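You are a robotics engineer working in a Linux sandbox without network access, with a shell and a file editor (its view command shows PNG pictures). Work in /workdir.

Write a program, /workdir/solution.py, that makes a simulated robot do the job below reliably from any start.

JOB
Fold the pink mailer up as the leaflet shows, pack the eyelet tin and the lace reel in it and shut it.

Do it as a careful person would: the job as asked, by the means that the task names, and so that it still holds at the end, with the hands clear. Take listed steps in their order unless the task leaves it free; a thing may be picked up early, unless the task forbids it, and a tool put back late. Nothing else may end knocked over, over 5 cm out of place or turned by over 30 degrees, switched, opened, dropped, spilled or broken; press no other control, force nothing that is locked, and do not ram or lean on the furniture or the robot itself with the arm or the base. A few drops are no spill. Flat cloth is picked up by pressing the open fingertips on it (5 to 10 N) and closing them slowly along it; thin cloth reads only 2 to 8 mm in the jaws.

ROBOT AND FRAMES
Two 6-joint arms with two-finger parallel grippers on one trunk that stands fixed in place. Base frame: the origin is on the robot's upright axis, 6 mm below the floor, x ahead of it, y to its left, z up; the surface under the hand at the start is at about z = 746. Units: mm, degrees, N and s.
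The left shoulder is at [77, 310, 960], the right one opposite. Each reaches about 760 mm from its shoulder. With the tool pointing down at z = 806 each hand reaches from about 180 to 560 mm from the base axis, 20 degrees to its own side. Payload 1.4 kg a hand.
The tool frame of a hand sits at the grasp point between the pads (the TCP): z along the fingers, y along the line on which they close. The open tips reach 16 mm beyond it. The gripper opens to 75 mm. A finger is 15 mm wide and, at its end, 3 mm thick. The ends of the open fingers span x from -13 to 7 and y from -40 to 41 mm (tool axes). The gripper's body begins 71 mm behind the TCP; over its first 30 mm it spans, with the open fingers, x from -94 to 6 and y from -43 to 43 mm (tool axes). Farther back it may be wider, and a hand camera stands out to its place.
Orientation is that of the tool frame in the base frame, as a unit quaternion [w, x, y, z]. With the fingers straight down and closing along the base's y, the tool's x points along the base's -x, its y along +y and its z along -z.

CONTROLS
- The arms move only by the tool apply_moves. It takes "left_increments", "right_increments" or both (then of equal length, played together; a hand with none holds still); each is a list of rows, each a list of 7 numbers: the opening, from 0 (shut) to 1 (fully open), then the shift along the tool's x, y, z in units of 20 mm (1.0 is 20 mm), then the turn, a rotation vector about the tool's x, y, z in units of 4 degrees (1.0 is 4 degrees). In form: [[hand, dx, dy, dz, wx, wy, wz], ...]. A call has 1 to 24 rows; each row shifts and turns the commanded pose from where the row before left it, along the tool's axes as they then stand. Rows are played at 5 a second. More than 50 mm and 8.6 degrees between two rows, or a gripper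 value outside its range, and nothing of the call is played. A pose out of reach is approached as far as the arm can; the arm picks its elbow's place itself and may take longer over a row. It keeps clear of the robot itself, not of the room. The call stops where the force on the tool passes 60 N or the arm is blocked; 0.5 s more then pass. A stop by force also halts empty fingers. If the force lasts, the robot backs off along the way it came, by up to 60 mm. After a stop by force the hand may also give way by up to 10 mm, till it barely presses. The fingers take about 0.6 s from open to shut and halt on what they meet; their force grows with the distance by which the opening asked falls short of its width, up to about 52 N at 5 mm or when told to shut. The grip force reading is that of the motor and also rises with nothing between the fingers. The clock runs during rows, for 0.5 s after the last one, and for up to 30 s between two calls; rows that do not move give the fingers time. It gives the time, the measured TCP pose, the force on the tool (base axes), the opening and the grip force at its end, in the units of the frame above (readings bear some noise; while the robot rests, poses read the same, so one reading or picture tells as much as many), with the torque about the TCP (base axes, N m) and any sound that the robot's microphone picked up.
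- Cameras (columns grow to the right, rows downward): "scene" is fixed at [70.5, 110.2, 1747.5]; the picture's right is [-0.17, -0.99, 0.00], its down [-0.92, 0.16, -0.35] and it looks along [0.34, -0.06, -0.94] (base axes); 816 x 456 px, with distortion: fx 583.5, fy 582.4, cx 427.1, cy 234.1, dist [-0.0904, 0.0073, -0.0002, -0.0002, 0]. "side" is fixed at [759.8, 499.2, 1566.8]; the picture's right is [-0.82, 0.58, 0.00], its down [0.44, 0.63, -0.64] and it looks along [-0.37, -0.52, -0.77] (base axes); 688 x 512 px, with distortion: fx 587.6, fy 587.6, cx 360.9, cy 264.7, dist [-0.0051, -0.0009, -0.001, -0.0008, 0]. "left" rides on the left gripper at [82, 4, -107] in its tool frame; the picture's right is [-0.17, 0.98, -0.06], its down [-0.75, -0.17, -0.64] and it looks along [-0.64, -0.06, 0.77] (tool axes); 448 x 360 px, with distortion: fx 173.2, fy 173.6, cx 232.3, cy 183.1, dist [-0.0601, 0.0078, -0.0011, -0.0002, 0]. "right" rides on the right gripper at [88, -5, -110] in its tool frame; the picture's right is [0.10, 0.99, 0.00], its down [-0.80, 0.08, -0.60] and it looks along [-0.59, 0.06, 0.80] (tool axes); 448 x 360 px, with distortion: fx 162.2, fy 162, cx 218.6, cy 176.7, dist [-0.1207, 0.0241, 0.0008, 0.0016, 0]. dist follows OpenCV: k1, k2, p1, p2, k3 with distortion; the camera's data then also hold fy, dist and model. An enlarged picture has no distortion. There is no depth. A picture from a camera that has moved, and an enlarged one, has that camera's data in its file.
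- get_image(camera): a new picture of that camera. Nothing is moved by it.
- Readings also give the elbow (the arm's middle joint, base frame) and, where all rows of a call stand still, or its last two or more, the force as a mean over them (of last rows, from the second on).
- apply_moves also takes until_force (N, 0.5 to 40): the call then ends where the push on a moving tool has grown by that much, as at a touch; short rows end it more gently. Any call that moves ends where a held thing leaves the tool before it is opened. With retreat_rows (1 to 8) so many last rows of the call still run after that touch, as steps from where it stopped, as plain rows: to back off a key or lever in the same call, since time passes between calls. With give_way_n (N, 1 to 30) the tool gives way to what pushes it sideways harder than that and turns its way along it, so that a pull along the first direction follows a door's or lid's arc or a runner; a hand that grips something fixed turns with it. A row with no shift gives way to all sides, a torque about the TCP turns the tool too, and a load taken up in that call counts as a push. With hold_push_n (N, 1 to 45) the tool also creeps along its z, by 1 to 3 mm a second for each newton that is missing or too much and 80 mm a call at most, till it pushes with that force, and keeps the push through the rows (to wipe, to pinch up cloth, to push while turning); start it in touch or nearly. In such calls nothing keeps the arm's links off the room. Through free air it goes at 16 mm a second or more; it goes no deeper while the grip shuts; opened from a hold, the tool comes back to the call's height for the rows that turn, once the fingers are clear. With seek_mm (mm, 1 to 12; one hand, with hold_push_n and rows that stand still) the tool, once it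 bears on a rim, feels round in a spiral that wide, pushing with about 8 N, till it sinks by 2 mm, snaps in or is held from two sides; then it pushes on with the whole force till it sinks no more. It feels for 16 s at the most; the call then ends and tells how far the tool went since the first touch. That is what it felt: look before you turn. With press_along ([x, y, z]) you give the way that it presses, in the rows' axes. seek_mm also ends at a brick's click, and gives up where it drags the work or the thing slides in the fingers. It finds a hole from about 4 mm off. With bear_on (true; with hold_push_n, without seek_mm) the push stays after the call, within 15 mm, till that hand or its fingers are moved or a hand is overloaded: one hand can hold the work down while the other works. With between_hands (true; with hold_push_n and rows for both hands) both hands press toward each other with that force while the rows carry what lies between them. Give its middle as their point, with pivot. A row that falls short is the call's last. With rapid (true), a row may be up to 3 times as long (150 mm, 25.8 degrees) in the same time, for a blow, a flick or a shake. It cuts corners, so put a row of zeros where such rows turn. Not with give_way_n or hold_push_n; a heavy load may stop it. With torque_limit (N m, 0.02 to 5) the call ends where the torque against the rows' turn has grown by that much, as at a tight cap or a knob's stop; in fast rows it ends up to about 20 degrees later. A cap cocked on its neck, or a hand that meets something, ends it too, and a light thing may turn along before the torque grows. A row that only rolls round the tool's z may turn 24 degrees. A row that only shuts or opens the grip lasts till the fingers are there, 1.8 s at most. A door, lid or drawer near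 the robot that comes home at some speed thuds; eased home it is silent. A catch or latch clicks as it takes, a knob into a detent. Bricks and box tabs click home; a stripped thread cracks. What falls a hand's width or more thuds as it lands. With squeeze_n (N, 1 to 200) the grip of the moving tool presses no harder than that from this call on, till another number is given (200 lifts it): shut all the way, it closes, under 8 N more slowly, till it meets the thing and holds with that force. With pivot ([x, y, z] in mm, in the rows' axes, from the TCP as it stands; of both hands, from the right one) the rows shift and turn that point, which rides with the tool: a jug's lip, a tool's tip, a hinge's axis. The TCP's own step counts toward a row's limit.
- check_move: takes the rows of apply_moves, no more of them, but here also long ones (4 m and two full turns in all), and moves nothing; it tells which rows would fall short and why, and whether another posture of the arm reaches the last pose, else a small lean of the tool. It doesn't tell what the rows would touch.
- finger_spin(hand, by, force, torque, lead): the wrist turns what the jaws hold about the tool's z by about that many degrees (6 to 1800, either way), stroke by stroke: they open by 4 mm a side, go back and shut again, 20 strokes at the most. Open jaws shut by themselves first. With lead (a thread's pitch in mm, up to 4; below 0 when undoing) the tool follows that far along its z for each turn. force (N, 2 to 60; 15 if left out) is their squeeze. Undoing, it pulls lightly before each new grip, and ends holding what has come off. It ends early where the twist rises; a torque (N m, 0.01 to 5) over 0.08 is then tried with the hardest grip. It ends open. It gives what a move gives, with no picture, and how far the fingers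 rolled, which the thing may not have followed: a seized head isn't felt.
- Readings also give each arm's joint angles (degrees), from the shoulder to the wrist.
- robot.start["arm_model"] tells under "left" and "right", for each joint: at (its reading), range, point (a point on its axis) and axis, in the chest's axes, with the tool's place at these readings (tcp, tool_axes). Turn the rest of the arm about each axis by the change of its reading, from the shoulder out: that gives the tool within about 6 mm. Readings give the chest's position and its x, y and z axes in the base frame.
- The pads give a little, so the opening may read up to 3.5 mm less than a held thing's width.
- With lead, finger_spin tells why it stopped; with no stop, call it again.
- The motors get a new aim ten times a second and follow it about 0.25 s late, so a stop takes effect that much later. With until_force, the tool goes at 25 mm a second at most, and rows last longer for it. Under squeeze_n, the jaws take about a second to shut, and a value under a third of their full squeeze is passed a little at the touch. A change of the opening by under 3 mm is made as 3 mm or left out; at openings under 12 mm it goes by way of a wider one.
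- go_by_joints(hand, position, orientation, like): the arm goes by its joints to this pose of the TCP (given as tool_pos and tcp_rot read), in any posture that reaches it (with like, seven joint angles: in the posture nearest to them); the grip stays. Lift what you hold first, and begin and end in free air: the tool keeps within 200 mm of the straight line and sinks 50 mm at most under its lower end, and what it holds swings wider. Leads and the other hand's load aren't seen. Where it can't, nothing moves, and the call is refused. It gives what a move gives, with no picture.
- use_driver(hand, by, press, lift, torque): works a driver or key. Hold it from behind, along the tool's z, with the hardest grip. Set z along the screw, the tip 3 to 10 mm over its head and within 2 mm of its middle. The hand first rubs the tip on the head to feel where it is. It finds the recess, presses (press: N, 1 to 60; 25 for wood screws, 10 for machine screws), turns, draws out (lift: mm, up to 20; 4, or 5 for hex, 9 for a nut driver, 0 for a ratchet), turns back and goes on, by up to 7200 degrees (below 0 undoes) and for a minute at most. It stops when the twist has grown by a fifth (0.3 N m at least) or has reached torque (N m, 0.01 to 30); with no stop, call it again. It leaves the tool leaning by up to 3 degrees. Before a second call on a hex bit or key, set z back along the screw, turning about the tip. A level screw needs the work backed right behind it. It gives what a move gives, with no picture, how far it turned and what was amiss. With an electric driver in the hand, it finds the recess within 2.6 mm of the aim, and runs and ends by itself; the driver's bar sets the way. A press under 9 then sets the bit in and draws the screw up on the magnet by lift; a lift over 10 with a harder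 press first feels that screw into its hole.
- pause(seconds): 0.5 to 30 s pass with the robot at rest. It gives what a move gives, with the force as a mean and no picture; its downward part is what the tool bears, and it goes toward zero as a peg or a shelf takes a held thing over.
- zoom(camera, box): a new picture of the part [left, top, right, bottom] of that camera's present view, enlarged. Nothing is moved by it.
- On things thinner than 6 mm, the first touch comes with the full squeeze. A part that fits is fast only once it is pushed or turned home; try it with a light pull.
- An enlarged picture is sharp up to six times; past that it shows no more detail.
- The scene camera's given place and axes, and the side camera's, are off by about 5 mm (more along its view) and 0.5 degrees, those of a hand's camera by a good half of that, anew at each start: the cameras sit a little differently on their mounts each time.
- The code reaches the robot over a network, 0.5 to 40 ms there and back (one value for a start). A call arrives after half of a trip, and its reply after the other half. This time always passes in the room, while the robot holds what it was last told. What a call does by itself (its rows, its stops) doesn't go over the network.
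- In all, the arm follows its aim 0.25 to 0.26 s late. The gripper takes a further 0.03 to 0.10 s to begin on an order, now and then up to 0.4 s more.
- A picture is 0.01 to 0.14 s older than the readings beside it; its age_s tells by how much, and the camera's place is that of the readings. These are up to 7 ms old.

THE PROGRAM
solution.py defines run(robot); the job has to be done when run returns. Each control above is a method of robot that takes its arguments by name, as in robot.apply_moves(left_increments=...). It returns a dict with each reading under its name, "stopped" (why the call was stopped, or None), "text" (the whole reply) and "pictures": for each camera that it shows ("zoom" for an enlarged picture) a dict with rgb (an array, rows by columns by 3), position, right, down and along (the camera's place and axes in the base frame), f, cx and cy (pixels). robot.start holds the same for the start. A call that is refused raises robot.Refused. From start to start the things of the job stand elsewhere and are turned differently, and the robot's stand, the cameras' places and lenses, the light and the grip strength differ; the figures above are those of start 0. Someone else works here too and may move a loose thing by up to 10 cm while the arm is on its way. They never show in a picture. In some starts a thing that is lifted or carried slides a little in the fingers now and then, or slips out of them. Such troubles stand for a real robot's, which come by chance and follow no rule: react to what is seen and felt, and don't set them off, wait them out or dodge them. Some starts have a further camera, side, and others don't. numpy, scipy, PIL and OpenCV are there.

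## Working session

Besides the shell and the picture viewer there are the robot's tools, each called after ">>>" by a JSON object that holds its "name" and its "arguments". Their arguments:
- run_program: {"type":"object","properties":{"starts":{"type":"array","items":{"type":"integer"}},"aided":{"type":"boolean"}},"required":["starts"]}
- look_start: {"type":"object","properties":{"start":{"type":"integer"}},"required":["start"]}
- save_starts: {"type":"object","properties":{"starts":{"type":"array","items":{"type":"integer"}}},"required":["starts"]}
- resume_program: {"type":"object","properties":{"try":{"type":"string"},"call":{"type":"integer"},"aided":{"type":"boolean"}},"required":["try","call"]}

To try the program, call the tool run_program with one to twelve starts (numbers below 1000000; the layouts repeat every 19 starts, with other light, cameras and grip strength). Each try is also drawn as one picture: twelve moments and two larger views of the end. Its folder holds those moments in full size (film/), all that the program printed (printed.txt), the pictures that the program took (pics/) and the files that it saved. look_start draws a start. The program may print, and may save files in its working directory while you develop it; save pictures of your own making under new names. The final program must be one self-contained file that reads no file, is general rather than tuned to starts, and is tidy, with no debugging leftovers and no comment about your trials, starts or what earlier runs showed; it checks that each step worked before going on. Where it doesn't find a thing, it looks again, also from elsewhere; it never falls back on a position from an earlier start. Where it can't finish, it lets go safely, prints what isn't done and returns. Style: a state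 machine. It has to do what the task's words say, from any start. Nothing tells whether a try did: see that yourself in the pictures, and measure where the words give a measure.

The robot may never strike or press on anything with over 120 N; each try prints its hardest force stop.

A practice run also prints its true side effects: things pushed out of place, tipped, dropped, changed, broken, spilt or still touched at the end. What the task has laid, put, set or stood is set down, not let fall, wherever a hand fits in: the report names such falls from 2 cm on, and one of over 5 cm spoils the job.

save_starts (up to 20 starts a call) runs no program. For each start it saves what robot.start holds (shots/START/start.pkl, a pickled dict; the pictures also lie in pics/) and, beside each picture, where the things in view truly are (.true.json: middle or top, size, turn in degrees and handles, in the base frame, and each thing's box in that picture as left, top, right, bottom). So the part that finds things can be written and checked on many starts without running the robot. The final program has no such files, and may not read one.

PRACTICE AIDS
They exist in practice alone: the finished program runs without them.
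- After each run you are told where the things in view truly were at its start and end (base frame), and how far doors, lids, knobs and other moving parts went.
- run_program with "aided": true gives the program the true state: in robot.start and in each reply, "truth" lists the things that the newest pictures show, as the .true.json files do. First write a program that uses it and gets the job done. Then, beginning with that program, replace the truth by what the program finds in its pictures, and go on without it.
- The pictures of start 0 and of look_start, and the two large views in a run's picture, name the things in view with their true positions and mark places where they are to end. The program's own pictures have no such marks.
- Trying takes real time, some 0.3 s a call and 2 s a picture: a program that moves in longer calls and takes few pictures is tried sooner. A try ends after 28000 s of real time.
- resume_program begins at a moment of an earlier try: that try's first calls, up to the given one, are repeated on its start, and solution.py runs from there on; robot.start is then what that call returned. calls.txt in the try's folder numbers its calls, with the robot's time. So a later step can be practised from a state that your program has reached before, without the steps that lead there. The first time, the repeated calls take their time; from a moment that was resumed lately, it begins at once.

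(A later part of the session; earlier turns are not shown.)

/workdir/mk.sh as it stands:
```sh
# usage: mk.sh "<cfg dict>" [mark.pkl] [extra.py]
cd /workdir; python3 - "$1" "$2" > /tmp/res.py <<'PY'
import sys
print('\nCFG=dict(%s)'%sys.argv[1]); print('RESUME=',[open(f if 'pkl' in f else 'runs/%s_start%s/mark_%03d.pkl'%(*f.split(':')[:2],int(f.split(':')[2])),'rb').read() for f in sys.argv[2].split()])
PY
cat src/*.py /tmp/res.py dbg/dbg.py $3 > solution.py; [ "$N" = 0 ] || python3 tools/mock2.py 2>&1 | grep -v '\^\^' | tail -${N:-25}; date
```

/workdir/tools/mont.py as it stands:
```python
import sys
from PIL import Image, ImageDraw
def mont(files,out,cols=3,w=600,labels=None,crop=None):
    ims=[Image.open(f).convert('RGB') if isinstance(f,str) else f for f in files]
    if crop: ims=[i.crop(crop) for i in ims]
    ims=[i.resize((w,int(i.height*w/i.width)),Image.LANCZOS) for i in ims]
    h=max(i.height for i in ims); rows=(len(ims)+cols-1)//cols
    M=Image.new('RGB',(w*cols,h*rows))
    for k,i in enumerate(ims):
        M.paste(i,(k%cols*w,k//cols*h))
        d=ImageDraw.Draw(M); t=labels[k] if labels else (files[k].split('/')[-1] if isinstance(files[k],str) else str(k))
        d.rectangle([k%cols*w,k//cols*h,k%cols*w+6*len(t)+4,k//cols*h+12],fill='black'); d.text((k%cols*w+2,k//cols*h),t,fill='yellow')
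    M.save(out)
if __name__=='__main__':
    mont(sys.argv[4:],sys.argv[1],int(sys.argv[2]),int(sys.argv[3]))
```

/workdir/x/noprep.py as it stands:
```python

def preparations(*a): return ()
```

```bash
cd /workdir && grep -n "thing" runs/105_start22/log.txt | head -20; ls runs/105_start22/pics | grep png | awk -F_ '$1>=384 && $1<=410' | tr '\n' ' '; cat runs/105_start22/calls.txt | sed -n 384,392p | cut -c1-150; cat src/c_utable.py
```

```text
6:  thing 58 reel 0.86 [ 594. -365.] 1
7:  thing 58  tin 0.80 [590.  92.] 148
10:  thing 61  tin 0.76 [590.  91.] 149
12:  thing 69  tin 0.77 [589. 219.] 170
72:  thing 387  tin 0.41 [580. 220.] 169 err [-8.  1.]
76:  thing 395  tin LOST
77:MARK 395 look for the things t=820
79:  thing 402  tin 0.78 [588. 219.] 170
82:  thing 405  tin 0.42 [589. 220.] 174
86:  thing 413  tin LOST
87:MARK 413 look for the things t=847
89:  thing 420  tin 0.78 [588. 219.] 170
92:  thing 423  tin 0.41 [589. 221.] 171
96:  thing 431  tin LOST
97:MARK 431 look for the things t=874
99:  thing 438  tin 0.77 [588. 219.] 171
103:  thing 441  tin 0.43 [591. 218.] 170
107:  thing 449  tin LOST
108:MARK 449 look for the things t=900
110:  thing 456  tin 0.77 [589. 218.] 170
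384_zoom.png 385_zoom.png 386_left.png 387_right.png 402_zoom.png 403_zoom.png 404_left.png 405_right.png 384 801.9 s get_image
385 806.7 s apply_moves
386 809.2 s apply_moves
387 809.2 s get_image
388 811.8 s apply_moves
389 814.5 s apply_moves
390 817.5 s apply_moves
391 820.2 s apply_moves
392 820.2 s zoom


# ---------------------------------------------------------------- the table and the things on it

TABLE_PLAN = Plan((140, -560), (800, 560), 2)
CLUTTER_HEIGHT = 20
THING_HEIGHT = 17.5
Thing = namedtuple('Thing', 'match place yaw scale')


def slopes(image):
    """The slope of an image on a plan, along x and along y."""
    return np.stack([cv2.Sobel(image, -1, 0, 1), cv2.Sobel(image, -1, 1, 0)], -1) / 8


def distance_from(mask):
    """For each cell of the table's plan how far it is from a mask; below 0 within it."""
    outside, inside = (cv2.distanceTransform(part.astype('u1'), cv2.DIST_L2, 5) for part in (mask == 0, mask > 0))
    return np.clip(outside - inside, -300, 300) * TABLE_PLAN.step


class Table:
    """Where the table top is bare, where other things stand on it, and where it ends."""

    def __init__(self, view, blank):
        self.height = blank[2, 3] - CARD / 2
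        pixels = TABLE_PLAN.pixels(view, self.height)
        self.seen = view.holds(pixels)
        shades = np.log(sample(view.rgb, pixels) + 20)
        edges = np.linalg.norm(slopes(shades), axis=-1).max(-1) > 0.042
        edges = cv2.morphologyEx(edges.astype('u1'), cv2.MORPH_OPEN, np.ones((2, 2)))
        card = cv2.dilate(TABLE_PLAN.mask([apply(blank, outline) for *_, outline in PANELS.values()]), disc(4))
        smooth = cv2.morphologyEx((self.seen & (edges + card == 0)).astype('u1'), cv2.MORPH_OPEN, disc(4))
        parts = cv2.connectedComponents(smooth)[1]
        beside = (cv2.dilate(card, disc(10)) & smooth) > 0
        tint = shades - np.median(shades[beside], 0)
        bare = np.isin(parts, parts[beside & (np.ptp(tint, axis=-1) < 0.05) & (abs(tint[..., 1]) < 0.3)])
        under_base = np.round(TABLE_PLAN.cells(apply(blank, PANELS['base'][3]))).astype('i4')
        hull = cv2.convexHull(np.vstack([cv2.findNonZero(bare.astype('u1')).reshape(-1, 2), under_base]))
        top = cv2.fillConvexPoly(np.zeros_like(card), hull, 1)
        self.from_edge = distance_from(top == 0)
        near_side = np.maximum.accumulate(top, 0) == 0
        clutter = self.seen & ~bare & ~near_side & (card == 0)
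        self.clutter = cv2.morphologyEx(clutter.astype('u1'), cv2.MORPH_OPEN, disc(3))
        self.from_clutter = distance_from(self.clutter)

    def free(self, place):
        """Notes that what stands at a place is a thing of the job, not clutter."""
        self.clutter[np.linalg.norm(TABLE_PLAN.xy - place[:2], axis=-1) < 48] = 0
        self.clutter = cv2.morphologyEx(self.clutter, cv2.MORPH_OPEN, disc(3))
        self.from_clutter = distance_from(self.clutter)

    def look_up(self, distances, points):
        return sample(distances, np.clip(TABLE_PLAN.cells(points), 0, vec(*distances.shape[::-1]) - 1))

    def gaps(self, points):
        """How far points are from the clutter, which is taken to be the higher the wider it is."""
        beside = self.look_up(self.from_clutter, points)
        return beside + np.maximum(points[:, 2] - self.height - CLUTTER_HEIGHT, 0)

    def inset(self, points):
        return self.look_up(self.from_edge, points)


def oval(half_length, half_width):
    angles = np.radians(np.arange(0, 360, 9))
    round_one = np.column_stack([np.cos(angles), np.sin(angles), 0 * angles])
    return round_one * (half_length, half_width, 0), unit(round_one * (half_width, half_length, 0))


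# Outlines on a thing's top: points, outward normals, and whether it gets brighter (1), darker (-1) or either outward.
MARKINGS = {
    'lace reel': [(*oval(11.3, 11.3), 1), (*oval(25.8, 25.8), -1)],
    'eyelet tin': [(*oval(27.5, 18), -1), (*rim_of(vec((30, 21, 0), (-30, 21, 0), (-30, -21, 0), (30, -21, 0))), 0)],
}


def edge_ways(normals):
    """An edge's direction with its sense, and without it."""
    x, y = normals[..., 0], normals[..., 1]
    return np.stack([x, y, x * x - y * y, 2 * x * y], -1)


def marking(name, yaw, scale):
    """Points on a thing's outlines, and weights on the edge ways that are expected there."""
    rotation = turn(yaw * EZ).T
    weights = [edge_ways(normals @ rotation) * (sense, sense, 1 - abs(sense), 1 - abs(sense)) / (2 * len(normals))
               for _, normals, sense in MARKINGS[name]]
    return scale * np.vstack([points for points, *_ in MARKINGS[name]]) @ rotation, np.vstack(weights)


def find_thing(view, table, name, middle=vec(470, 0), reach=560):
    """The best match for a thing within reach of a place. One that stands free counts for more."""
    plan = Plan(np.maximum(middle[:2] - reach, (120, -600)), np.minimum(middle[:2] + reach, (820, 600)), 2)
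    top = table.height + THING_HEIGHT
    slope = slopes(np.log(sample(view.rgb[..., 1], plan.pixels(view, top)) + 20))
    steep = np.linalg.norm(slope, axis=-1, keepdims=True)
    ways = (edge_ways(unit(slope)) * steep / (steep + 0.02)).astype('f4')
    ring = cv2.circle(np.zeros((65, 65), 'f4'), (32, 32), 28, 1, 6)
    crowded = cv2.filter2D(sample(table.clutter, TABLE_PLAN.cells(plan.xy)).astype('f4'), -1, 0.3 * ring / ring.sum())
    found = []
    for yaw in range(0, 180, 12) if 'tin' in name else [0]:
        points, weights = marking(name, yaw, 1)
        template = np.zeros((41, 41, 4), 'f4')
        np.add.at(template, tuple(np.round(points[:, :2] / 2).astype(int).T + 20), weights)
        _, match, _, (column, row) = cv2.minMaxLoc(cv2.matchTemplate(ways, template, cv2.TM_CCORR) - crowded[20:-20, 20:-20])
        found.append((match, *plan.xy[row + 20, column + 20], yaw, 1))

    def score(x):
        points, weights = marking(name, x[2], np.clip(x[3], 0.88, 1.12))
        return (sample(ways, plan.cells(points[:, :2] + x[:2])) * weights).sum() - sample(crowded, plan.cells([x]))[0]

    x = climb(score, vec(*max(found)[1:]), vec(1, 1, 3, 0.04), 10)
    return Thing(score(x), vec(*x[:2], table.height), x[2], np.clip(x[3], 0.88, 1.12))
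```

```bash
cd /workdir && ls runs/105_start22/pics | grep png | tail -75 | tr '\n' ' '
```

```text
404_left.png 405_right.png 419_zoom.png 420_zoom.png 421_left.png 422_right.png 428_zoom.png 429_zoom.png 430_left.png 431_right.png 434_left.png 440_zoom.png 441_zoom.png 442_left.png 443_right.png 445_scene.png 447_zoom.png 448_zoom.png 449_left.png 450_right.png 453_left.png 458_zoom.png 459_zoom.png 460_left.png 461_right.png 463_scene.png 465_zoom.png 466_zoom.png 467_left.png 468_right.png 471_left.png 476_zoom.png 477_zoom.png 478_left.png 479_right.png 481_scene.png 483_zoom.png 484_zoom.png 485_left.png 486_right.png 489_left.png 494_zoom.png 495_zoom.png 496_left.png 497_right.png 499_scene.png 501_zoom.png 502_zoom.png 503_left.png 504_right.png 507_left.png 512_zoom.png 513_zoom.png 514_left.png 515_right.png 517_scene.png 519_zoom.png 520_zoom.png 521_left.png 522_right.png 525_left.png 530_zoom.png 531_zoom.png 532_left.png 533_right.png 535_scene.png 537_zoom.png 538_zoom.png 539_left.png 540_right.png 543_left.png 548_zoom.png 549_zoom.png 550_left.png 551_right.png 
```

```bash
cd /workdir && P=runs/105_start22/pics; python3 tools/mont.py v/m.png 2 760 $P/434_left.png $P/445_scene.png
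```

```text
(no output)
```

View /workdir/v/m.png

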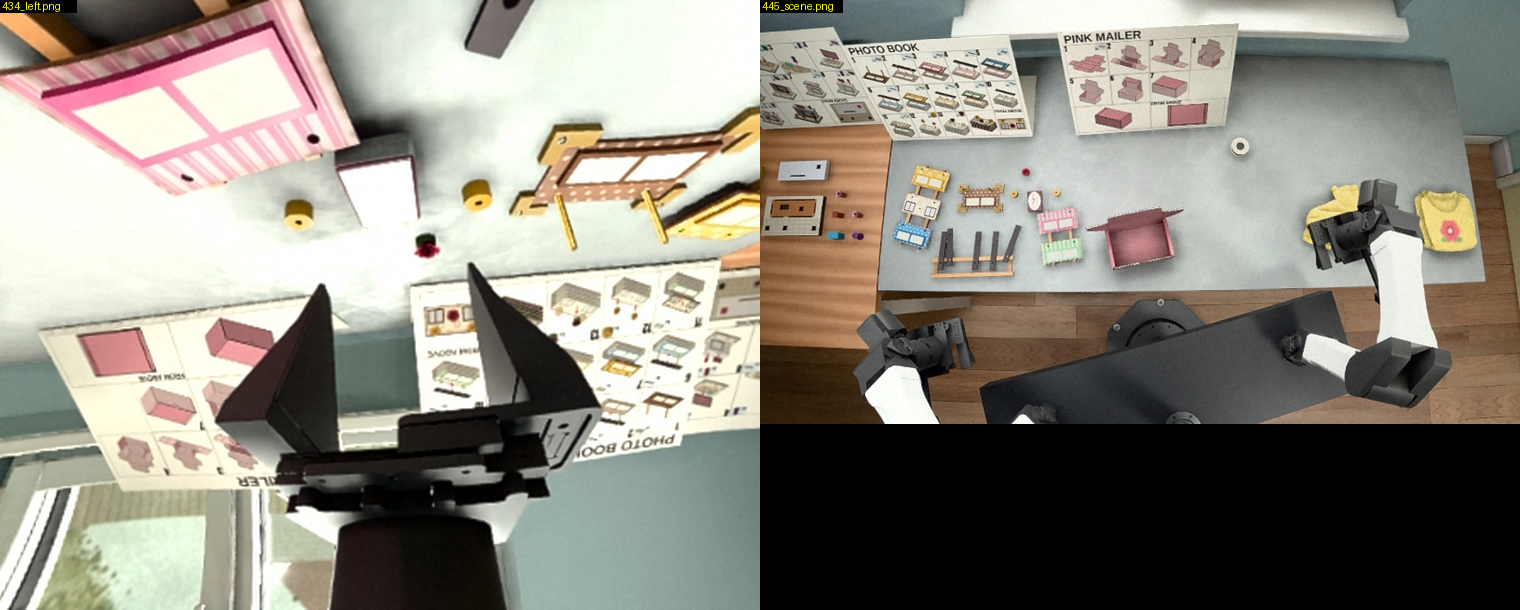

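```bash
cd /workdir && cat src/j_lid.py; grep -n -A8 "MARK 459" runs/105_start23/log.txt | cut -c1-330; sed -n 459,484p runs/105_start23/calls.txt | tr '\n' ';'; ls runs/105_start23/pics | grep png | tail -32 | tr '\n' ' '
```

```text
# ---------------------------------------------------------------- shutting the lid

ON_FLAP = vec(241, 12, -CARD / 2)


def on_lid(job, panel, point, **angles):
    return apply(panel_poses({**job.angles, **angles})[panel], point)


def take_lid(job, arm, panel, hold, out):
    """Pinches the standing lid, or its flap, from above."""
    rotation = along(arm, out, job.angles['back'] + job.angles['lid'] + job.angles['flap'] - 90)
    arm.to(on_lid(job, panel, (275, 130 * arm.sign, 0)), rotation, PINCH, 60, pace=40)
    arm.to(on_lid(job, panel, hold + (30, 22 * arm.sign, 0)))
    arm.to(on_lid(job, panel, hold), pace=15)
    job.body.play(squeeze_n=200)
    pinch(job.body, arm, None, 22)


def fold_wing(job, arm):
    holder, s = job.other(arm), arm.sign
    take_lid(job, holder, 'lid', vec(197, 44 * holder.sign, 0), 38)
    job.angles['lid'] = 90 - job.angles['back']
    holder.to(on_lid(job, 'lid', (197, 44 * holder.sign, 0)), along(holder, 38), force=-3 * EZ, rows=3)
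    sweep_flat(job, arm, on_lid(job, 'lid', (153, 67 * s, 0)), s * EY, -EX, 33, along(arm, 58), 19)
    job.stand_back(arm)
    job.body.play()
    leave_pinch(holder)
    job.angles[arm.hand + ' wing'] = 100


def hold_side_wall(job, arm):
    """Holds the tray down by the top of a side wall, clear of the lid's way."""
    arm.to((-11, 110 * arm.sign, 95), along(arm, 70), CORNER, 54, pace=40)
    press_on_side_wall(job, arm, 17)


def leave_side_wall(arm):
    arm.to(rows=3)
    arm.by((0, 30 * arm.sign, 25))


def crease_flap(job):
    """Pinches the tuck flap from above and turns it forward while the lid stays upright."""
    body, arm, holder = job.body, job.right, job.left
    hold, upright = vec(240, -25, 0), 90 - job.angles['back']

    def take(lid, flap, **how):
        arm.to(on_lid(job, 'flap', hold, lid=upright + lid, flap=flap), along(arm, 30, lid + flap), **how)
        brace(holder, arm)

    hold_side_wall(job, holder)
    take_lid(job, arm, 'flap', hold, 30)
    for angle in np.linspace(job.angles['flap'], 88, 14):
        take(-angle / 11, angle, force=min(angle / 20, 1.2) * EX)
    body.play()
    body.pause(SETTING_TIME)
    for angle in (75, 65, 55, 50):
        take(0, angle)
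    arm.to(grip=45, rows=3)
    arm.by(-60 * arm.goal[:3, 2] @ arm.work[:3, :3])
    arm.by(-70 * EY)
    body.play()
    leave_side_wall(holder)
    job.angles.update(lid=upright, flap=50)


def straddle(arm, lid, flap, slack=0):
    """The move that puts one fingertip on the flap and the other behind the lid."""
    poses = panel_poses({'back': 90, 'lid': lid, 'flap': flap})
    lean = max(lid - 45, -10)
    tip, normal = apply(poses['flap'], ON_FLAP), poses['lid'][:3, 2]
    grip = slack + (apply(poses['lid'], ON_FLAP) - tip) @ normal / (vec(cos(lean), 0, sin(lean)) @ normal)
    return dict(place=tip, rotation=along(arm, 35, lean), point=(6.5, -arm.sign * grip / 2, 16), grip=grip, pace=10)


def lid_axes(lid):
    """The ways toward the lid's hinge and onward round it."""
    return vec((sin(lid + 22), -cos(lid + 22)), (0, 0), (-cos(lid + 22), -sin(lid + 22)))


def tuck_flap(job):
    """Bends the flap in, takes the corner of lid and flap between the fingers, and leads the flap behind the front wall."""
    body, arm, holder = job.body, job.right, job.left
    hold_side_wall(job, holder)
    first = on_lid(job, 'flap', ON_FLAP)
    arm.to(first + (0, 150 * arm.sign, 40), along(arm, 35, -10), (6.5, -20 * arm.sign, 16), 40, pace=40)
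    arm.to(first + (8, 0, 16))
    body.play(squeeze_n=200)
    bend = [(np.interp(share, (0, 0.45), (job.angles['lid'] + job.angles['back'] - 90, 35)),
             np.interp(share, (0, 0.45, 1), (job.angles['flap'], 80, 126)), 3 + 7 * share) for share in np.linspace(0, 1, 19)]
    lead(job, arm, [straddle(arm, *step) for step in bend], [lid_axes(lid) for lid, *_ in bend], vec(3, 1.5))
    arm.to(**straddle(arm, 35, 122), force=arm.force @ arm.work[:3, :3], rows=4)
    angles = range(35, 69, 3)
    lead(job, arm, [straddle(arm, lid, 122) for lid in angles], [lid_axes(lid) for lid in angles], vec(3, 2.5))
    shut_lid(job, arm, angles[-1])


def shut_lid(job, arm, start):
    """Takes the one finger off the flap, and presses the lid shut with the other."""
    holder, rear = job.other(arm), (6.5, arm.sign * arm.grip / 2, 16)
    spot = apply(inverse(job.mailer @ panel_poses({'back': 90, 'lid': start})['lid']) @ arm.goal, rear)
    for lid, lean, grip in ((start, 16, 57), (start, 8, 60), (71, 2, 66), (76, -2, 74), (83, -4, 74), (90, -6, 74)):
        arm.to(on_lid(job, 'lid', spot, back=90, lid=lid), along(arm, 35, lean), (6.5, arm.sign * grip / 2, 16), grip,
               force=-(lid - 48) / 4 * EZ, rows=2)
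    holder.to(force=-12 * EZ, rows=8)
    job.body.play()
    leave_side_wall(holder)
    job.body.play()
    job.body.pause(SETTING_TIME)
    let_up(arm)
    job.angles.update(lid=91, flap=89)


def press_lid_home(job):
    arm = job.right
    arm.to((-20, 130 * arm.sign, 110), along(arm, 20), CORNER, 30, pace=40)
    arm.to((-20, 0, 85))
    arm.to((-20, 0, 62), force=-2 * EZ, pace=5)
    arm.to(force=-12 * EZ, rows=4)
    job.body.play()
    let_up(arm)
    job.angles['lid'] = 91


def open_lid(job):
    """Pushes the lid back up by the edge of its flap, where the flap has missed the tray."""
    arm, holder = job.right, job.left

    def edge(lid):
        return on_lid(job, 'flap', (260.5, 10, 0), lid=lid) - (4, 0, 12)

    hold_side_wall(job, holder)
    start = job.angles['lid']
    arm.to(edge(start) + (-20, 130 * arm.sign, 30), along(arm, 45), CORNER, 0, pace=40)
    arm.to(edge(start) - 14 * EX)
    job.body.play()
    for lid in np.linspace(start, -8, 14):
        arm.to(edge(lid), force=(2, 0, 1))
    job.body.play()
    job.body.pause(SETTING_TIME)
    arm.to(edge(20))
    arm.by((-30, 130 * arm.sign, 0))
    job.body.play()
    leave_side_wall(holder)
    job.angles['lid'] = 10
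81:MARK 459 shut the lid t=979
82-  TEXT 479 ['stopped in row 3 (right hand): the held thing left the tool; the commanded pose is now the measured one']
83-  see 484 (125,220,-135) lid=91 flap=89 TRUE lid=10 flap=110 lfe=90 lbe=90 POSE [151. 458.  72.] 70 tilt 43 MATCH 0.00
84-MARK 484 make out how the mailer lies t=1027
85-  see 490 (98,291,-141) base=-1 front=-14 back=91 lid=91 lfe=94 lo=91 ro=91 TRUE front=90 lid=10 flap=110 lbe=90 POSE [134. 418.  73.] 75 tilt 43 MATCH 0.31
86-MARK 490 make out how the mailer lies t=1034
87-  see 496 (104,295,-141) base=-2 front=-15 back=89 lid=94 lo=90 ro=91 TRUE front=90 lid=10 flap=110 lbe=90 POSE [140. 418.  73.] 75 tilt 43 MATCH -0.03
88-MARK 496 make out how the mailer lies t=1042
89-  see 502 (105,296,-141) base=-2 front=-15 back=89 lid=93 lo=91 ro=91 TRUE front=90 lid=10 flap=110 lbe=90 POSE [142. 417.  73.] 75 tilt 43 MATCH -0.02
459 979.6 s get_image;460 987.4 s apply_moves;461 989.2 s apply_moves;462 990.7 s apply_moves;463 995.5 s apply_moves;464 997.0 s apply_moves;465 998.2 s apply_moves;466 999.3 s apply_moves;467 1000.7 s apply_moves;468 1001.6 s apply_moves;469 1002.5 s apply_moves;470 1003.3 s apply_moves;471 1005.7 s apply_moves;472 1006.7 s apply_moves;473 1007.6 s apply_moves;474 1008.6 s apply_moves;475 1009.5 s apply_moves;476 1012.5 s apply_moves;477 1014.0 s apply_moves;478 1020.5 s pause;479 1022.3 s apply_moves;480 1027.0 s apply_moves;481 1027.0 s zoom;482 1027.1 s zoom;483 1027.1 s get_image;484 1027.2 s get_image;452_zoom.png 453_zoom.png 454_left.png 455_right.png 473_zoom.png 474_zoom.png 475_left.png 476_right.png 494_zoom.png 495_zoom.png 496_left.png 497_right.png 508_zoom.png 509_zoom.png 510_left.png 511_right.png 534_zoom.png 535_zoom.png 536_left.png 537_right.png 540_zoom.png 541_zoom.png 542_left.png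 543_right.png 546_zoom.png 547_zoom.png 548_left.png 549_right.png 552_zoom.png 553_zoom.png 554_left.png 555_right.png 
```

```bash
cd /workdir && sed -n 95,228p src/d_arm.py
```

```text
        axis = unit(np.cross(tip - (60, 300 * self.sign, 0), EZ))
        for lean in np.arange(0, 12, 0.5):
            q, room = self.joints_at(about(tip, lean * axis) @ pose)
            if room > 0:
                return q
        raise Trouble(f'the {self.hand} arm does not reach')

    def to(self, place=None, rotation=None, point=None, grip=None, force=NO_FORCE, pace=25, swing=7, rows=1):
        """Queues a straight move of the working point in the frame of the work, pushing with a force at its end."""
        self.point = self.point if point is None else vec(*point)
        self.grip = self.grip if grip is None else grip
        now = inverse(self.work) @ self.goal
        place = apply(now, self.point) if place is None else vec(*place)
        rotation = now[:3, :3] if rotation is None else rotation
        first, last = self.goal, self.work @ frame(rotation, place - rotation @ self.point)
        before, after = self.force, self.work[:3, :3] @ vec(*force)
        count = max(rows, rows_between(first, last, pace, swing))
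        for share in np.arange(1, count + 1) / count:
            self.add(blend(first, last, share, self.point), before + share * (after - before), pace >= 40 and share < 1)

    def by(self, shift, **how):
        self.to(apply(inverse(self.work) @ self.goal, self.point) + shift, **how)

    def read_joints(self, q):
        """What the joints read where they truly have these angles, and the torques of the arm's weight."""
        causes = error_causes(self.hand, q)
        return q - (self.errors * causes).sum(0), causes[1]

    def yielding(self, q, point, force):
        """How far the soft joints give way when a point of the tool pushes with a force."""
        pose, places, axes = chain(self.hand, q)
        return np.degrees(joint_torques(places, axes, apply(pose, point), force) / STIFFNESS)

    def add(self, goal, force, on_the_way):
        """Queues the command under which the arm comes to a pose and pushes there. A mere way may bend round the chest."""
        q, weight = self.read_joints(self.joints_near(goal))
        friction = FRICTION + 0.055 * abs(weight)
        self.lead = np.clip(self.lead + 8 * (q - self.q), -friction, friction)
        for share in (1, 0.8, 0.6, 0.3, 0):
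            aim = q + self.lead + self.yielding(q, self.point, force * (share, share, 1)) - DROOP * weight
            aim = np.clip(aim, JOINT_LOW + 0.5, JOINT_HIGH - 0.5)
            if chest_gap(arm_balls(self.hand, aim, self.grip)) > CHEST_ROOM:
                self.goal, self.force, self.q = goal, force, q
                self.queue.append((chain(self.hand, aim)[0], self.grip, q))
                return
        if not on_the_way:
            raise Trouble(f'the {self.hand} hand would come too near the chest')
        self.add(frame(origin=(4, 0, 4)) @ goal, force, True)

    def row(self, aim, grip):
        step = inverse(self.commanded) @ aim
        self.commanded = aim
        return [float(np.clip(grip / 75, 0, 1)), *step[:3, 3] / 20, *turn_of(step[:3, :3]) / 4]


class Body:
    """Both arms and the calls that move them."""

    def __init__(self, robot):
        self.robot = robot
        self.arms = {hand: Arm(hand, robot.start) for hand in HANDS}
        self.left, self.right = self.arms.values()
        self.news = ''

    def take(self, reply):
        self.news += reply['text']
        for hand, arm in self.arms.items():
            arm.read, arm.width = reading(reply, hand), reply[hand + '_gripper_width']

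    def pause(self, seconds):
        self.take(self.robot.pause(seconds=seconds))

    def check_apart(self):
        paths = [[arm.balls(2 * q - arm.read_joints(q)[0]) for *_, q in arm.queue or [(arm.q,)]] for arm in self.arms.values()]
        for row in range(max(map(len, paths))):
            if arm_gap(*(path[min(row, len(path) - 1)] for path in paths)) < -4:
                raise Trouble('the arms would meet')

    def play(self, loaded=False, **options):
        """Plays the queued moves of both arms together, and goes on where card slipped or an arm fell a little short."""
        self.check_apart()
        shortfall = 0
        while self.left.queue or self.right.queue:
            moving = [arm for arm in self.arms.values() if arm.queue]
            rows, steps = {arm.hand: [] for arm in moving}, []
            for step in range(max(len(arm.queue) for arm in moving)):
                targets = [(arm, arm.commanded, *arm.queue[min(step, len(arm.queue) - 1)][:2]) for arm in moving]
                count = max(1, *(rows_between(first, last, 45, 8.4) for _, first, last, _ in targets))
                if len(steps) + count > 24:
                    break
                steps += [step] * count
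                for arm, first, last, grip in targets:
                    rows[arm.hand] += [arm.row(blend(first, last, (k + 1) / count), grip) for k in range(count)]
            reply = self.robot.apply_moves(**{hand + '_increments': rows[hand] for hand in rows}, **options)
            self.take(reply)
            short = re.search(r'out of reach.*short by ([\d.]+) mm', reply['text'])
            stop = re.search(r'row (\d+)', reply['stopped'] or short and short[0] or '')
            played = steps[min(int(stop[1]), len(steps)) - 1 if stop else -1] + 1
            for arm in moving:
                arm.aim, arm.queue = arm.queue[:played][-1][0], arm.queue[played:]
            if reply['stopped'] or short:
                options = {}
                for arm in self.arms.values():
                    arm.commanded = arm.read if reply['stopped'] else self.settle(arm)
                    arm.queue = arm.queue or [(arm.aim, arm.grip, arm.q)]
                if reply['stopped'] and (loaded or 'left the tool' not in reply['stopped']):
                    raise Trouble(reply['stopped'])
                shortfall += float(short[1]) + 3 if short else 0
                if shortfall > 40:
                    raise Trouble('an arm falls short of its aim')

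    def settle(self, arm):
        """Makes the pose where a hand is its commanded one, and gives that."""
        pose = arm.read
        x, y, z, w = Rotation.from_matrix(pose[:3, :3]).as_quat()
        try:
            self.take(self.robot.go_by_joints(hand=arm.hand, position=pose[:3, 3].tolist(), orientation=[w, x, y, z]))
        except self.robot.Refused:
            return arm.aim
        return pose

    def forget_moves(self):
        for arm in self.arms.values():
            arm.queue, arm.goal, arm.force, arm.q = [], arm.pose(), NO_FORCE, arm.joints()[0]


def sin(degrees):
    return np.sin(np.radians(degrees))


def cos(degrees):
    return np.cos(np.radians(degrees))
```

```bash
cd /workdir && P=runs/105_start23/pics; python3 tools/mont.py v/m.png 3 520 $P/508_zoom.png $P/509_zoom.png $P/511_right.png $P/534_zoom.png $P/535_zoom.png $P/537_right.png; ls runs/105_start23/film
```

```text
00_0s.png
01_33s.png
02_75s.png
03_123s.png
04_179s.png
05_250s.png
06_315s.png
07_447s.png
08_630s.png
09_781s.png
10_916s.png
11_1050s.png
```

View /workdir/v/m.png

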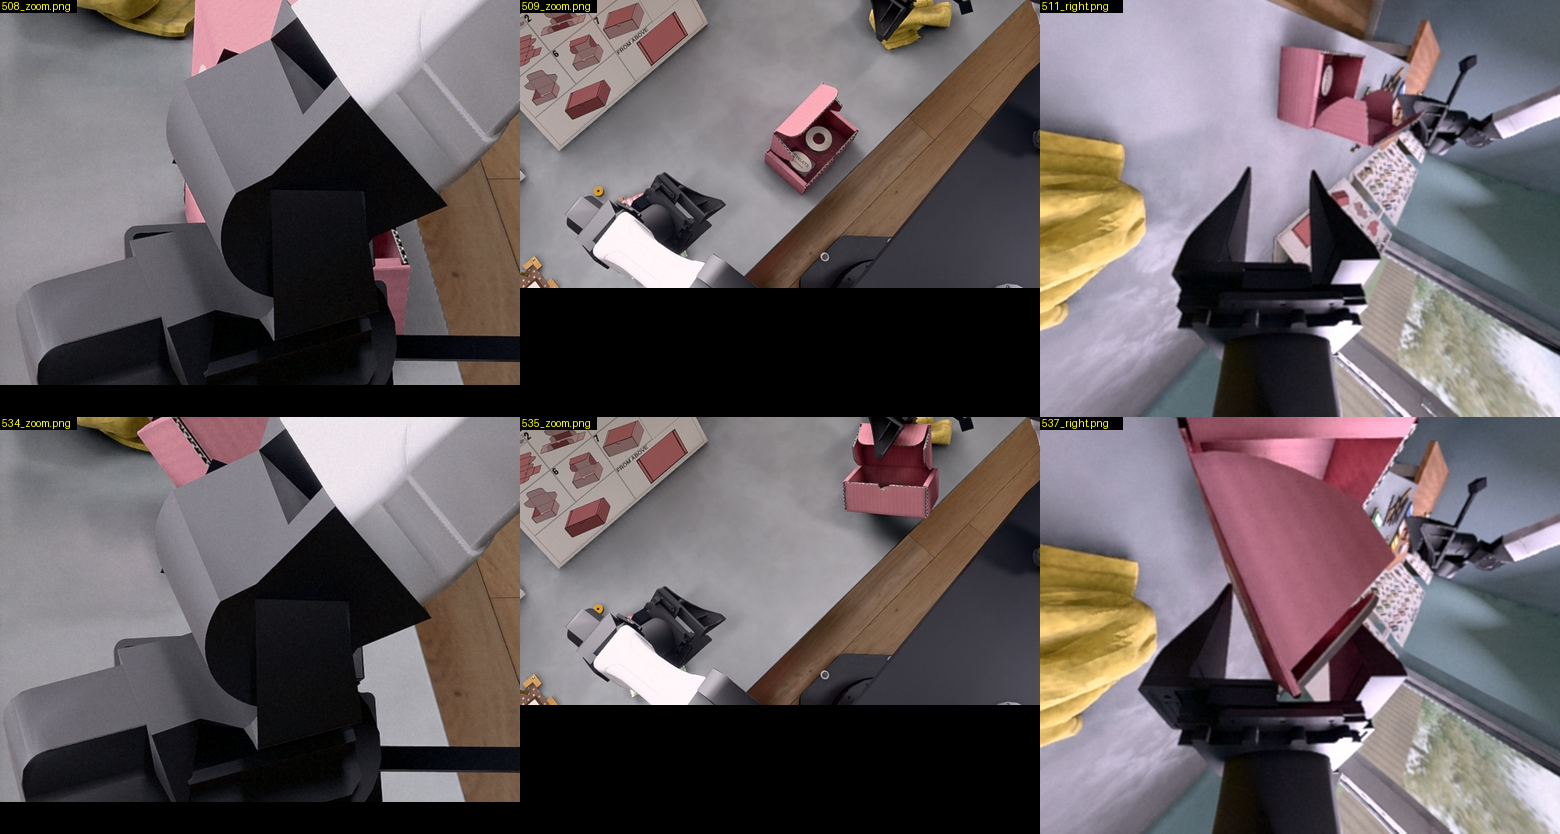

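```bash
cd /workdir && python3 tools/sum.py 105_start56 250; echo; python3 tools/sum.py 105_start27 400; echo; python3 tools/sum.py 105_start21 350
```

```text
## 105_start56 left: ['lock the right inner wall'] front=88 back=88 lfe=89 lbe=89 lo=90 lt=86 li=93 rfe=89 rbe=89 ro=52 rt=28 ri=77
269 raise L outer (429,-74,0) lo=49 lt=45 li=14 TRUE rw=0 | (390,-30,-10); 286 shift | (R,None) (393,-30,-10) TRUE rw=0; 295 lock L inner (368,-39,9) back=91 tilt 2 !! Ls do not close in close_side_wall (337,-79,31) back=43 lo=45 lt=47 li=15 rbe=103 TRUE flap=0 lw=1 rw=0 | (410,-30,0); 314 shift | (R,None) (413,-31,0) lo=53 TRUE lw=1 rw=0; 323 lock L inner (405,-33,4) back=89 TRUE lw=-1 rbe=77 rw=0 tilt 1 (406,-27,1) back=77 lo=89 lt=95 li=13 rbe=85 TRUE lw=-1 rw=0; 344 press L tab home (403,-26,3) back=88 TRUE rbe=75 rw=0 tilt 1 [click] (401,-26,3) back=87 lt=87 TRUE lw=-1; 359 raise R outer (396,-17,0) lt=77 rbe=99 ro=52 rt=51 ri=8 TRUE rw=0 | (410,-30,0); 376 shift | (L,None) (410,-27,0) TRUE lw=-1 rw=0; 385 lock R inner !! R inner does not roll in in roll_side_wall (413,-11,3) back=84 ro=49 rt=98 ri=4 TRUE lw=-1 rw=0; 397 lock R inner [stopped in row 5 (R hand): held thing L tool; (403,-9,3) back=84 ro=51 rt=60 ri=48 TRUE lw=-1 rw=-1 POSE [-0 3 0] -1 tilt 0; 416 lock R inner (396,-12,2) back=84 ro=54 rt=32 ri=72 TRUE lw=-1 rw=-1 POSE [-1 3 0] 0 tilt 0 | (410,-30,0); 431 shift | (L,None) (404,-28,1) TRUE rw=-1 POSE [0 4 0] -0 tilt 0 | (410,-30,0); 440 lock R inner [stopped in row 12 (R hand): held thing L tool; (396,-28,1) back=84 ro=52 rt=24 ri=84 TRUE lw=-1 rw=-1 | (410,-30,0); 457 shift | (L,None) (404,-32,0) TRUE rw=-1 | (410,-30,0); 466 lock R inner [stopped in row 4 (R hand): held thing L tool; (399,-27,1) back=84 ro=51 rt=38 ri=73 TRUE rw=-1 POSE [-1 3 0] -0 tilt 0; 485 end

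## 105_start27 left: ['stand the lid up'] front=89 back=91 lid=87 flap=92 lfe=90 lbe=90 lw=90 lo=90 lt=94 li=86 rfe=89 rbe=89 rw=90 ro=90 rt=89 ri=91
406 shift | (L,None) (410,69,-0); 415 press L tab home (407,71,-1) back=89 TRUE rbe=73 [click] (407,71,-0) back=88; 432 raise R outer (408,76,1) ro=45 rt=62 ri=5; 449 lock R inner [stopped in row 9 (R hand): held thing L tool; [stopped in row 1 (R hand): held thing L tool; [click] (404,73,1) back=88 ro=91 rt=84 ri=109; 467 press R tab home (405,74,1) back=88; 476 press R tab home (404,72,1) back=88 POSE [3 -1 0] -0 tilt 0; 485 pack eyelet tin | R h10 l35 w42 a0 tin 0.51 [615 -220] 11 err [7 -1] (404,71,1); 499 pack lace reel | L h12 l35 w46 a0 (404,71,1); 513 fold L wing (402,74,0) lw=90; 533 fold R wing (402,74,-0) rw=91; 553 crease tuck flap (400,75,-0) flap=53 | (390,-30,0); 565 shift | (L,None) (385,-27,0) lw=110 TRUE lw=90; 574 shut lid [stopped in row 9 (R hand): held thing L tool; [stopped in row 9 (R hand): held thing L tool; !! card does not give way to R finger in lead (393,22,-1) lid=6 flap=58 TRUE lw=90 POSE [1 -3 0] -0 tilt 0; 598 shut lid !! L fingers slipped off side in hold_side_wall>press_on_side_wall (393,14,-0) lid=6 flap=59 TRUE lw=90 POSE [1 -3 0] -0 tilt 0 | (390,-30,0); 610 shut lid !! L fingers slipped off side in hold_side_wall>press_on_side_wall (392,6,0) lid=8 flap=58 TRUE lw=90 tilt 0 | (390,-30,0); 622 shut lid (382,2,-5) lid=95 flap=62 rw=77 rt=96 TRUE lw=90 rw=90 POSE [2 -3 0] 1 tilt 0; 646 stand lid up !! L fingers slipped off side in hold_side_wall>press_on_side_wall (383,-5,-5) lid=95 flap=61 TRUE lw=90 rw=90 MATCH 0.79; 658 stand lid up !! L fingers slipped off side in hold_side_wall>press_on_side_wall (383,-14,-4) lid=95 flap=62 TRUE lw=90 rw=90 MATCH 0.80; 669 stand lid up !! L fingers slipped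 off side in hold_side_wall>press_on_side_wall (382,-21,-3) lid=95 flap=61 TRUE lw=90 rw=90; 680 stand lid up !! L fingers slipped off side in hold_side_wall>press_on_side_wall (382,-31,-2) lid=94 flap=63 TRUE lw=90 rw=90 tilt 0; 692 stand lid up !! L fingers slipped off side in hold_side_wall>press_on_side_wall (382,-38,-1) lid=95 flap=61 TRUE lw=90 rw=90 MATCH 0.80; 703 stand lid up !! L fingers slipped off side in hold_side_wall>press_on_side_wall (382,-47,0) lid=94 flap=63 TRUE lw=90 rw=90; 715 end

## 105_start21 left: [] front=89 back=91 lid=89 flap=91 lfe=90 lbe=90 lw=91 lo=90 lt=88 li=91 rfe=89 rbe=89 rw=90 ro=90 rt=89 ri=90
356 lock R inner (388,-61,-2) back=91 ro=90 rt=97 ri=9; 372 press R tab home [click] (388,-60,-2) back=92; 382 pack eyelet tin | R h2 l35 w41 a0 (387,-61,-2); 396 pack lace reel | R h-1 l35 w47 a0 (387,-60,-2); 410 fold L wing (384,-60,-2) lw=112 TRUE lw=91; 430 fold R wing (381,-59,-2) rw=90 TRUE lw=91; 450 crease tuck flap (382,-59,-2) flap=53 TRUE lw=91; 462 shut lid (384,-60,-2) lid=92 flap=89; 486 end
```

```bash
cd /workdir; python3 tools/sum.py 105_start27 0 405; P=runs/105_start27/pics; ls $P | grep png | tail -48 | tr '\n' ' '
```

```text
## 105_start27 left: ['stand the lid up'] front=89 back=91 lid=87 flap=92 lfe=90 lbe=90 lw=90 lo=90 lt=94 li=86 rfe=89 rbe=89 rw=90 ro=90 rt=89 ri=91
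0 find blank (378,139,21) reel 0.74 [424 376] 2 tin LOST; 58 seek (377,140,21); 66 move eyelet tin aside | R h48 l38 w41 a0 to [610 -220] 2 (377,139,21); 77 fold a first ear | ((L,(40,65),-25,0),0) (379,140,20) lbe=110 rbe=1 TRUE lbe=102 | (370,-10,0) m=-6; 95 shift | (L,15) (369,-8,-0) lbe=94 | (370,-10,0) m=-6; 104 calibrate anew (369,-8,-0) | (370,-10,0) m=-6; 159 fold R back ear (369,-9,0) rbe=107 | (350,-90,0) m=-0; 176 shift | (R,0) (349,-90,0) rw=46 TRUE rw=0; 184 calibrate anew (349,-89,0) TRUE rw=0 | (350,-90,0) m=6; 239 shift | (R,0) (349,-89,0) front=-2 TRUE rw=0; 247 raise back (348,-91,-0) back=23 flap=6 rw=20 TRUE rw=0; 258 raise back (346,-92,-2) back=39 rw=10 TRUE rw=0 | (320,30,20); 270 shift | (R,0) (321,32,19) rfe=8 rw=-4 TRUE rfe=1; 278 lift front (336,37,19) base=-0 front=40 back=40 rfe=0; 290 steady back (336,35,19) back=43 | (420,50,-10); 301 shift | (L,15) (418,51,-10) rw=6; 309 stand front up (419,51,-10) front=80 TRUE lfe=-8 rfe=-8; 321 fold R front ear (418,51,-10) front=80 rfe=99 TRUE lfe=-8; 341 fold L front ear (415,46,-8) front=82 lfe=106 rfe=91; 361 raise L outer (414,43,-8) lo=53 lt=54 li=5 | (380,-30,-10); 378 shift | (R,None) (378,-26,-9) TRUE rw=0; 387 lock L inner (366,-27,-7) back=89 rfe=83 TRUE rfe=91 rbe=76 rw=0 !! L hand would come too near chest in draw_tab_in (368,-31,-6) back=80 lo=87 lt=95 li=96 tilt 0 | (410,70,0)
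617_zoom.png 618_zoom.png 619_left.png 620_right.png 627_zoom.png 628_zoom.png 629_left.png 630_right.png 651_zoom.png 652_zoom.png 653_left.png 654_right.png 664_zoom.png 665_zoom.png 666_left.png 667_right.png 676_zoom.png 677_zoom.png 678_left.png 679_right.png 701_zoom.png 702_zoom.png 703_left.png 704_right.png 713_zoom.png 714_zoom.png 715_left.png 716_right.png 724_zoom.png 725_zoom.png 726_left.png 727_right.png 735_zoom.png 736_zoom.png 737_left.png 738_right.png 748_zoom.png 749_zoom.png 750_left.png 751_right.png 759_zoom.png 760_zoom.png 761_left.png 762_right.png 771_zoom.png 772_zoom.png 773_left.png 774_right.png 
```

```bash
cd /workdir && P=runs/105_start27/pics; python3 tools/mont.py v/m.png 3 520 $P/628_zoom.png $P/629_left.png $P/630_right.png $P/702_zoom.png $P/703_left.png $P/704_right.png; N=0 sh mk.sh "trace=['shut','lock'],once=['shut','lock'],cams=('own','other','side'),zoom=(110,(0,0,70))" "105:23:459 105:27:574 105:56:385" x/noprep.py
```

```text
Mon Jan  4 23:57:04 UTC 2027
```

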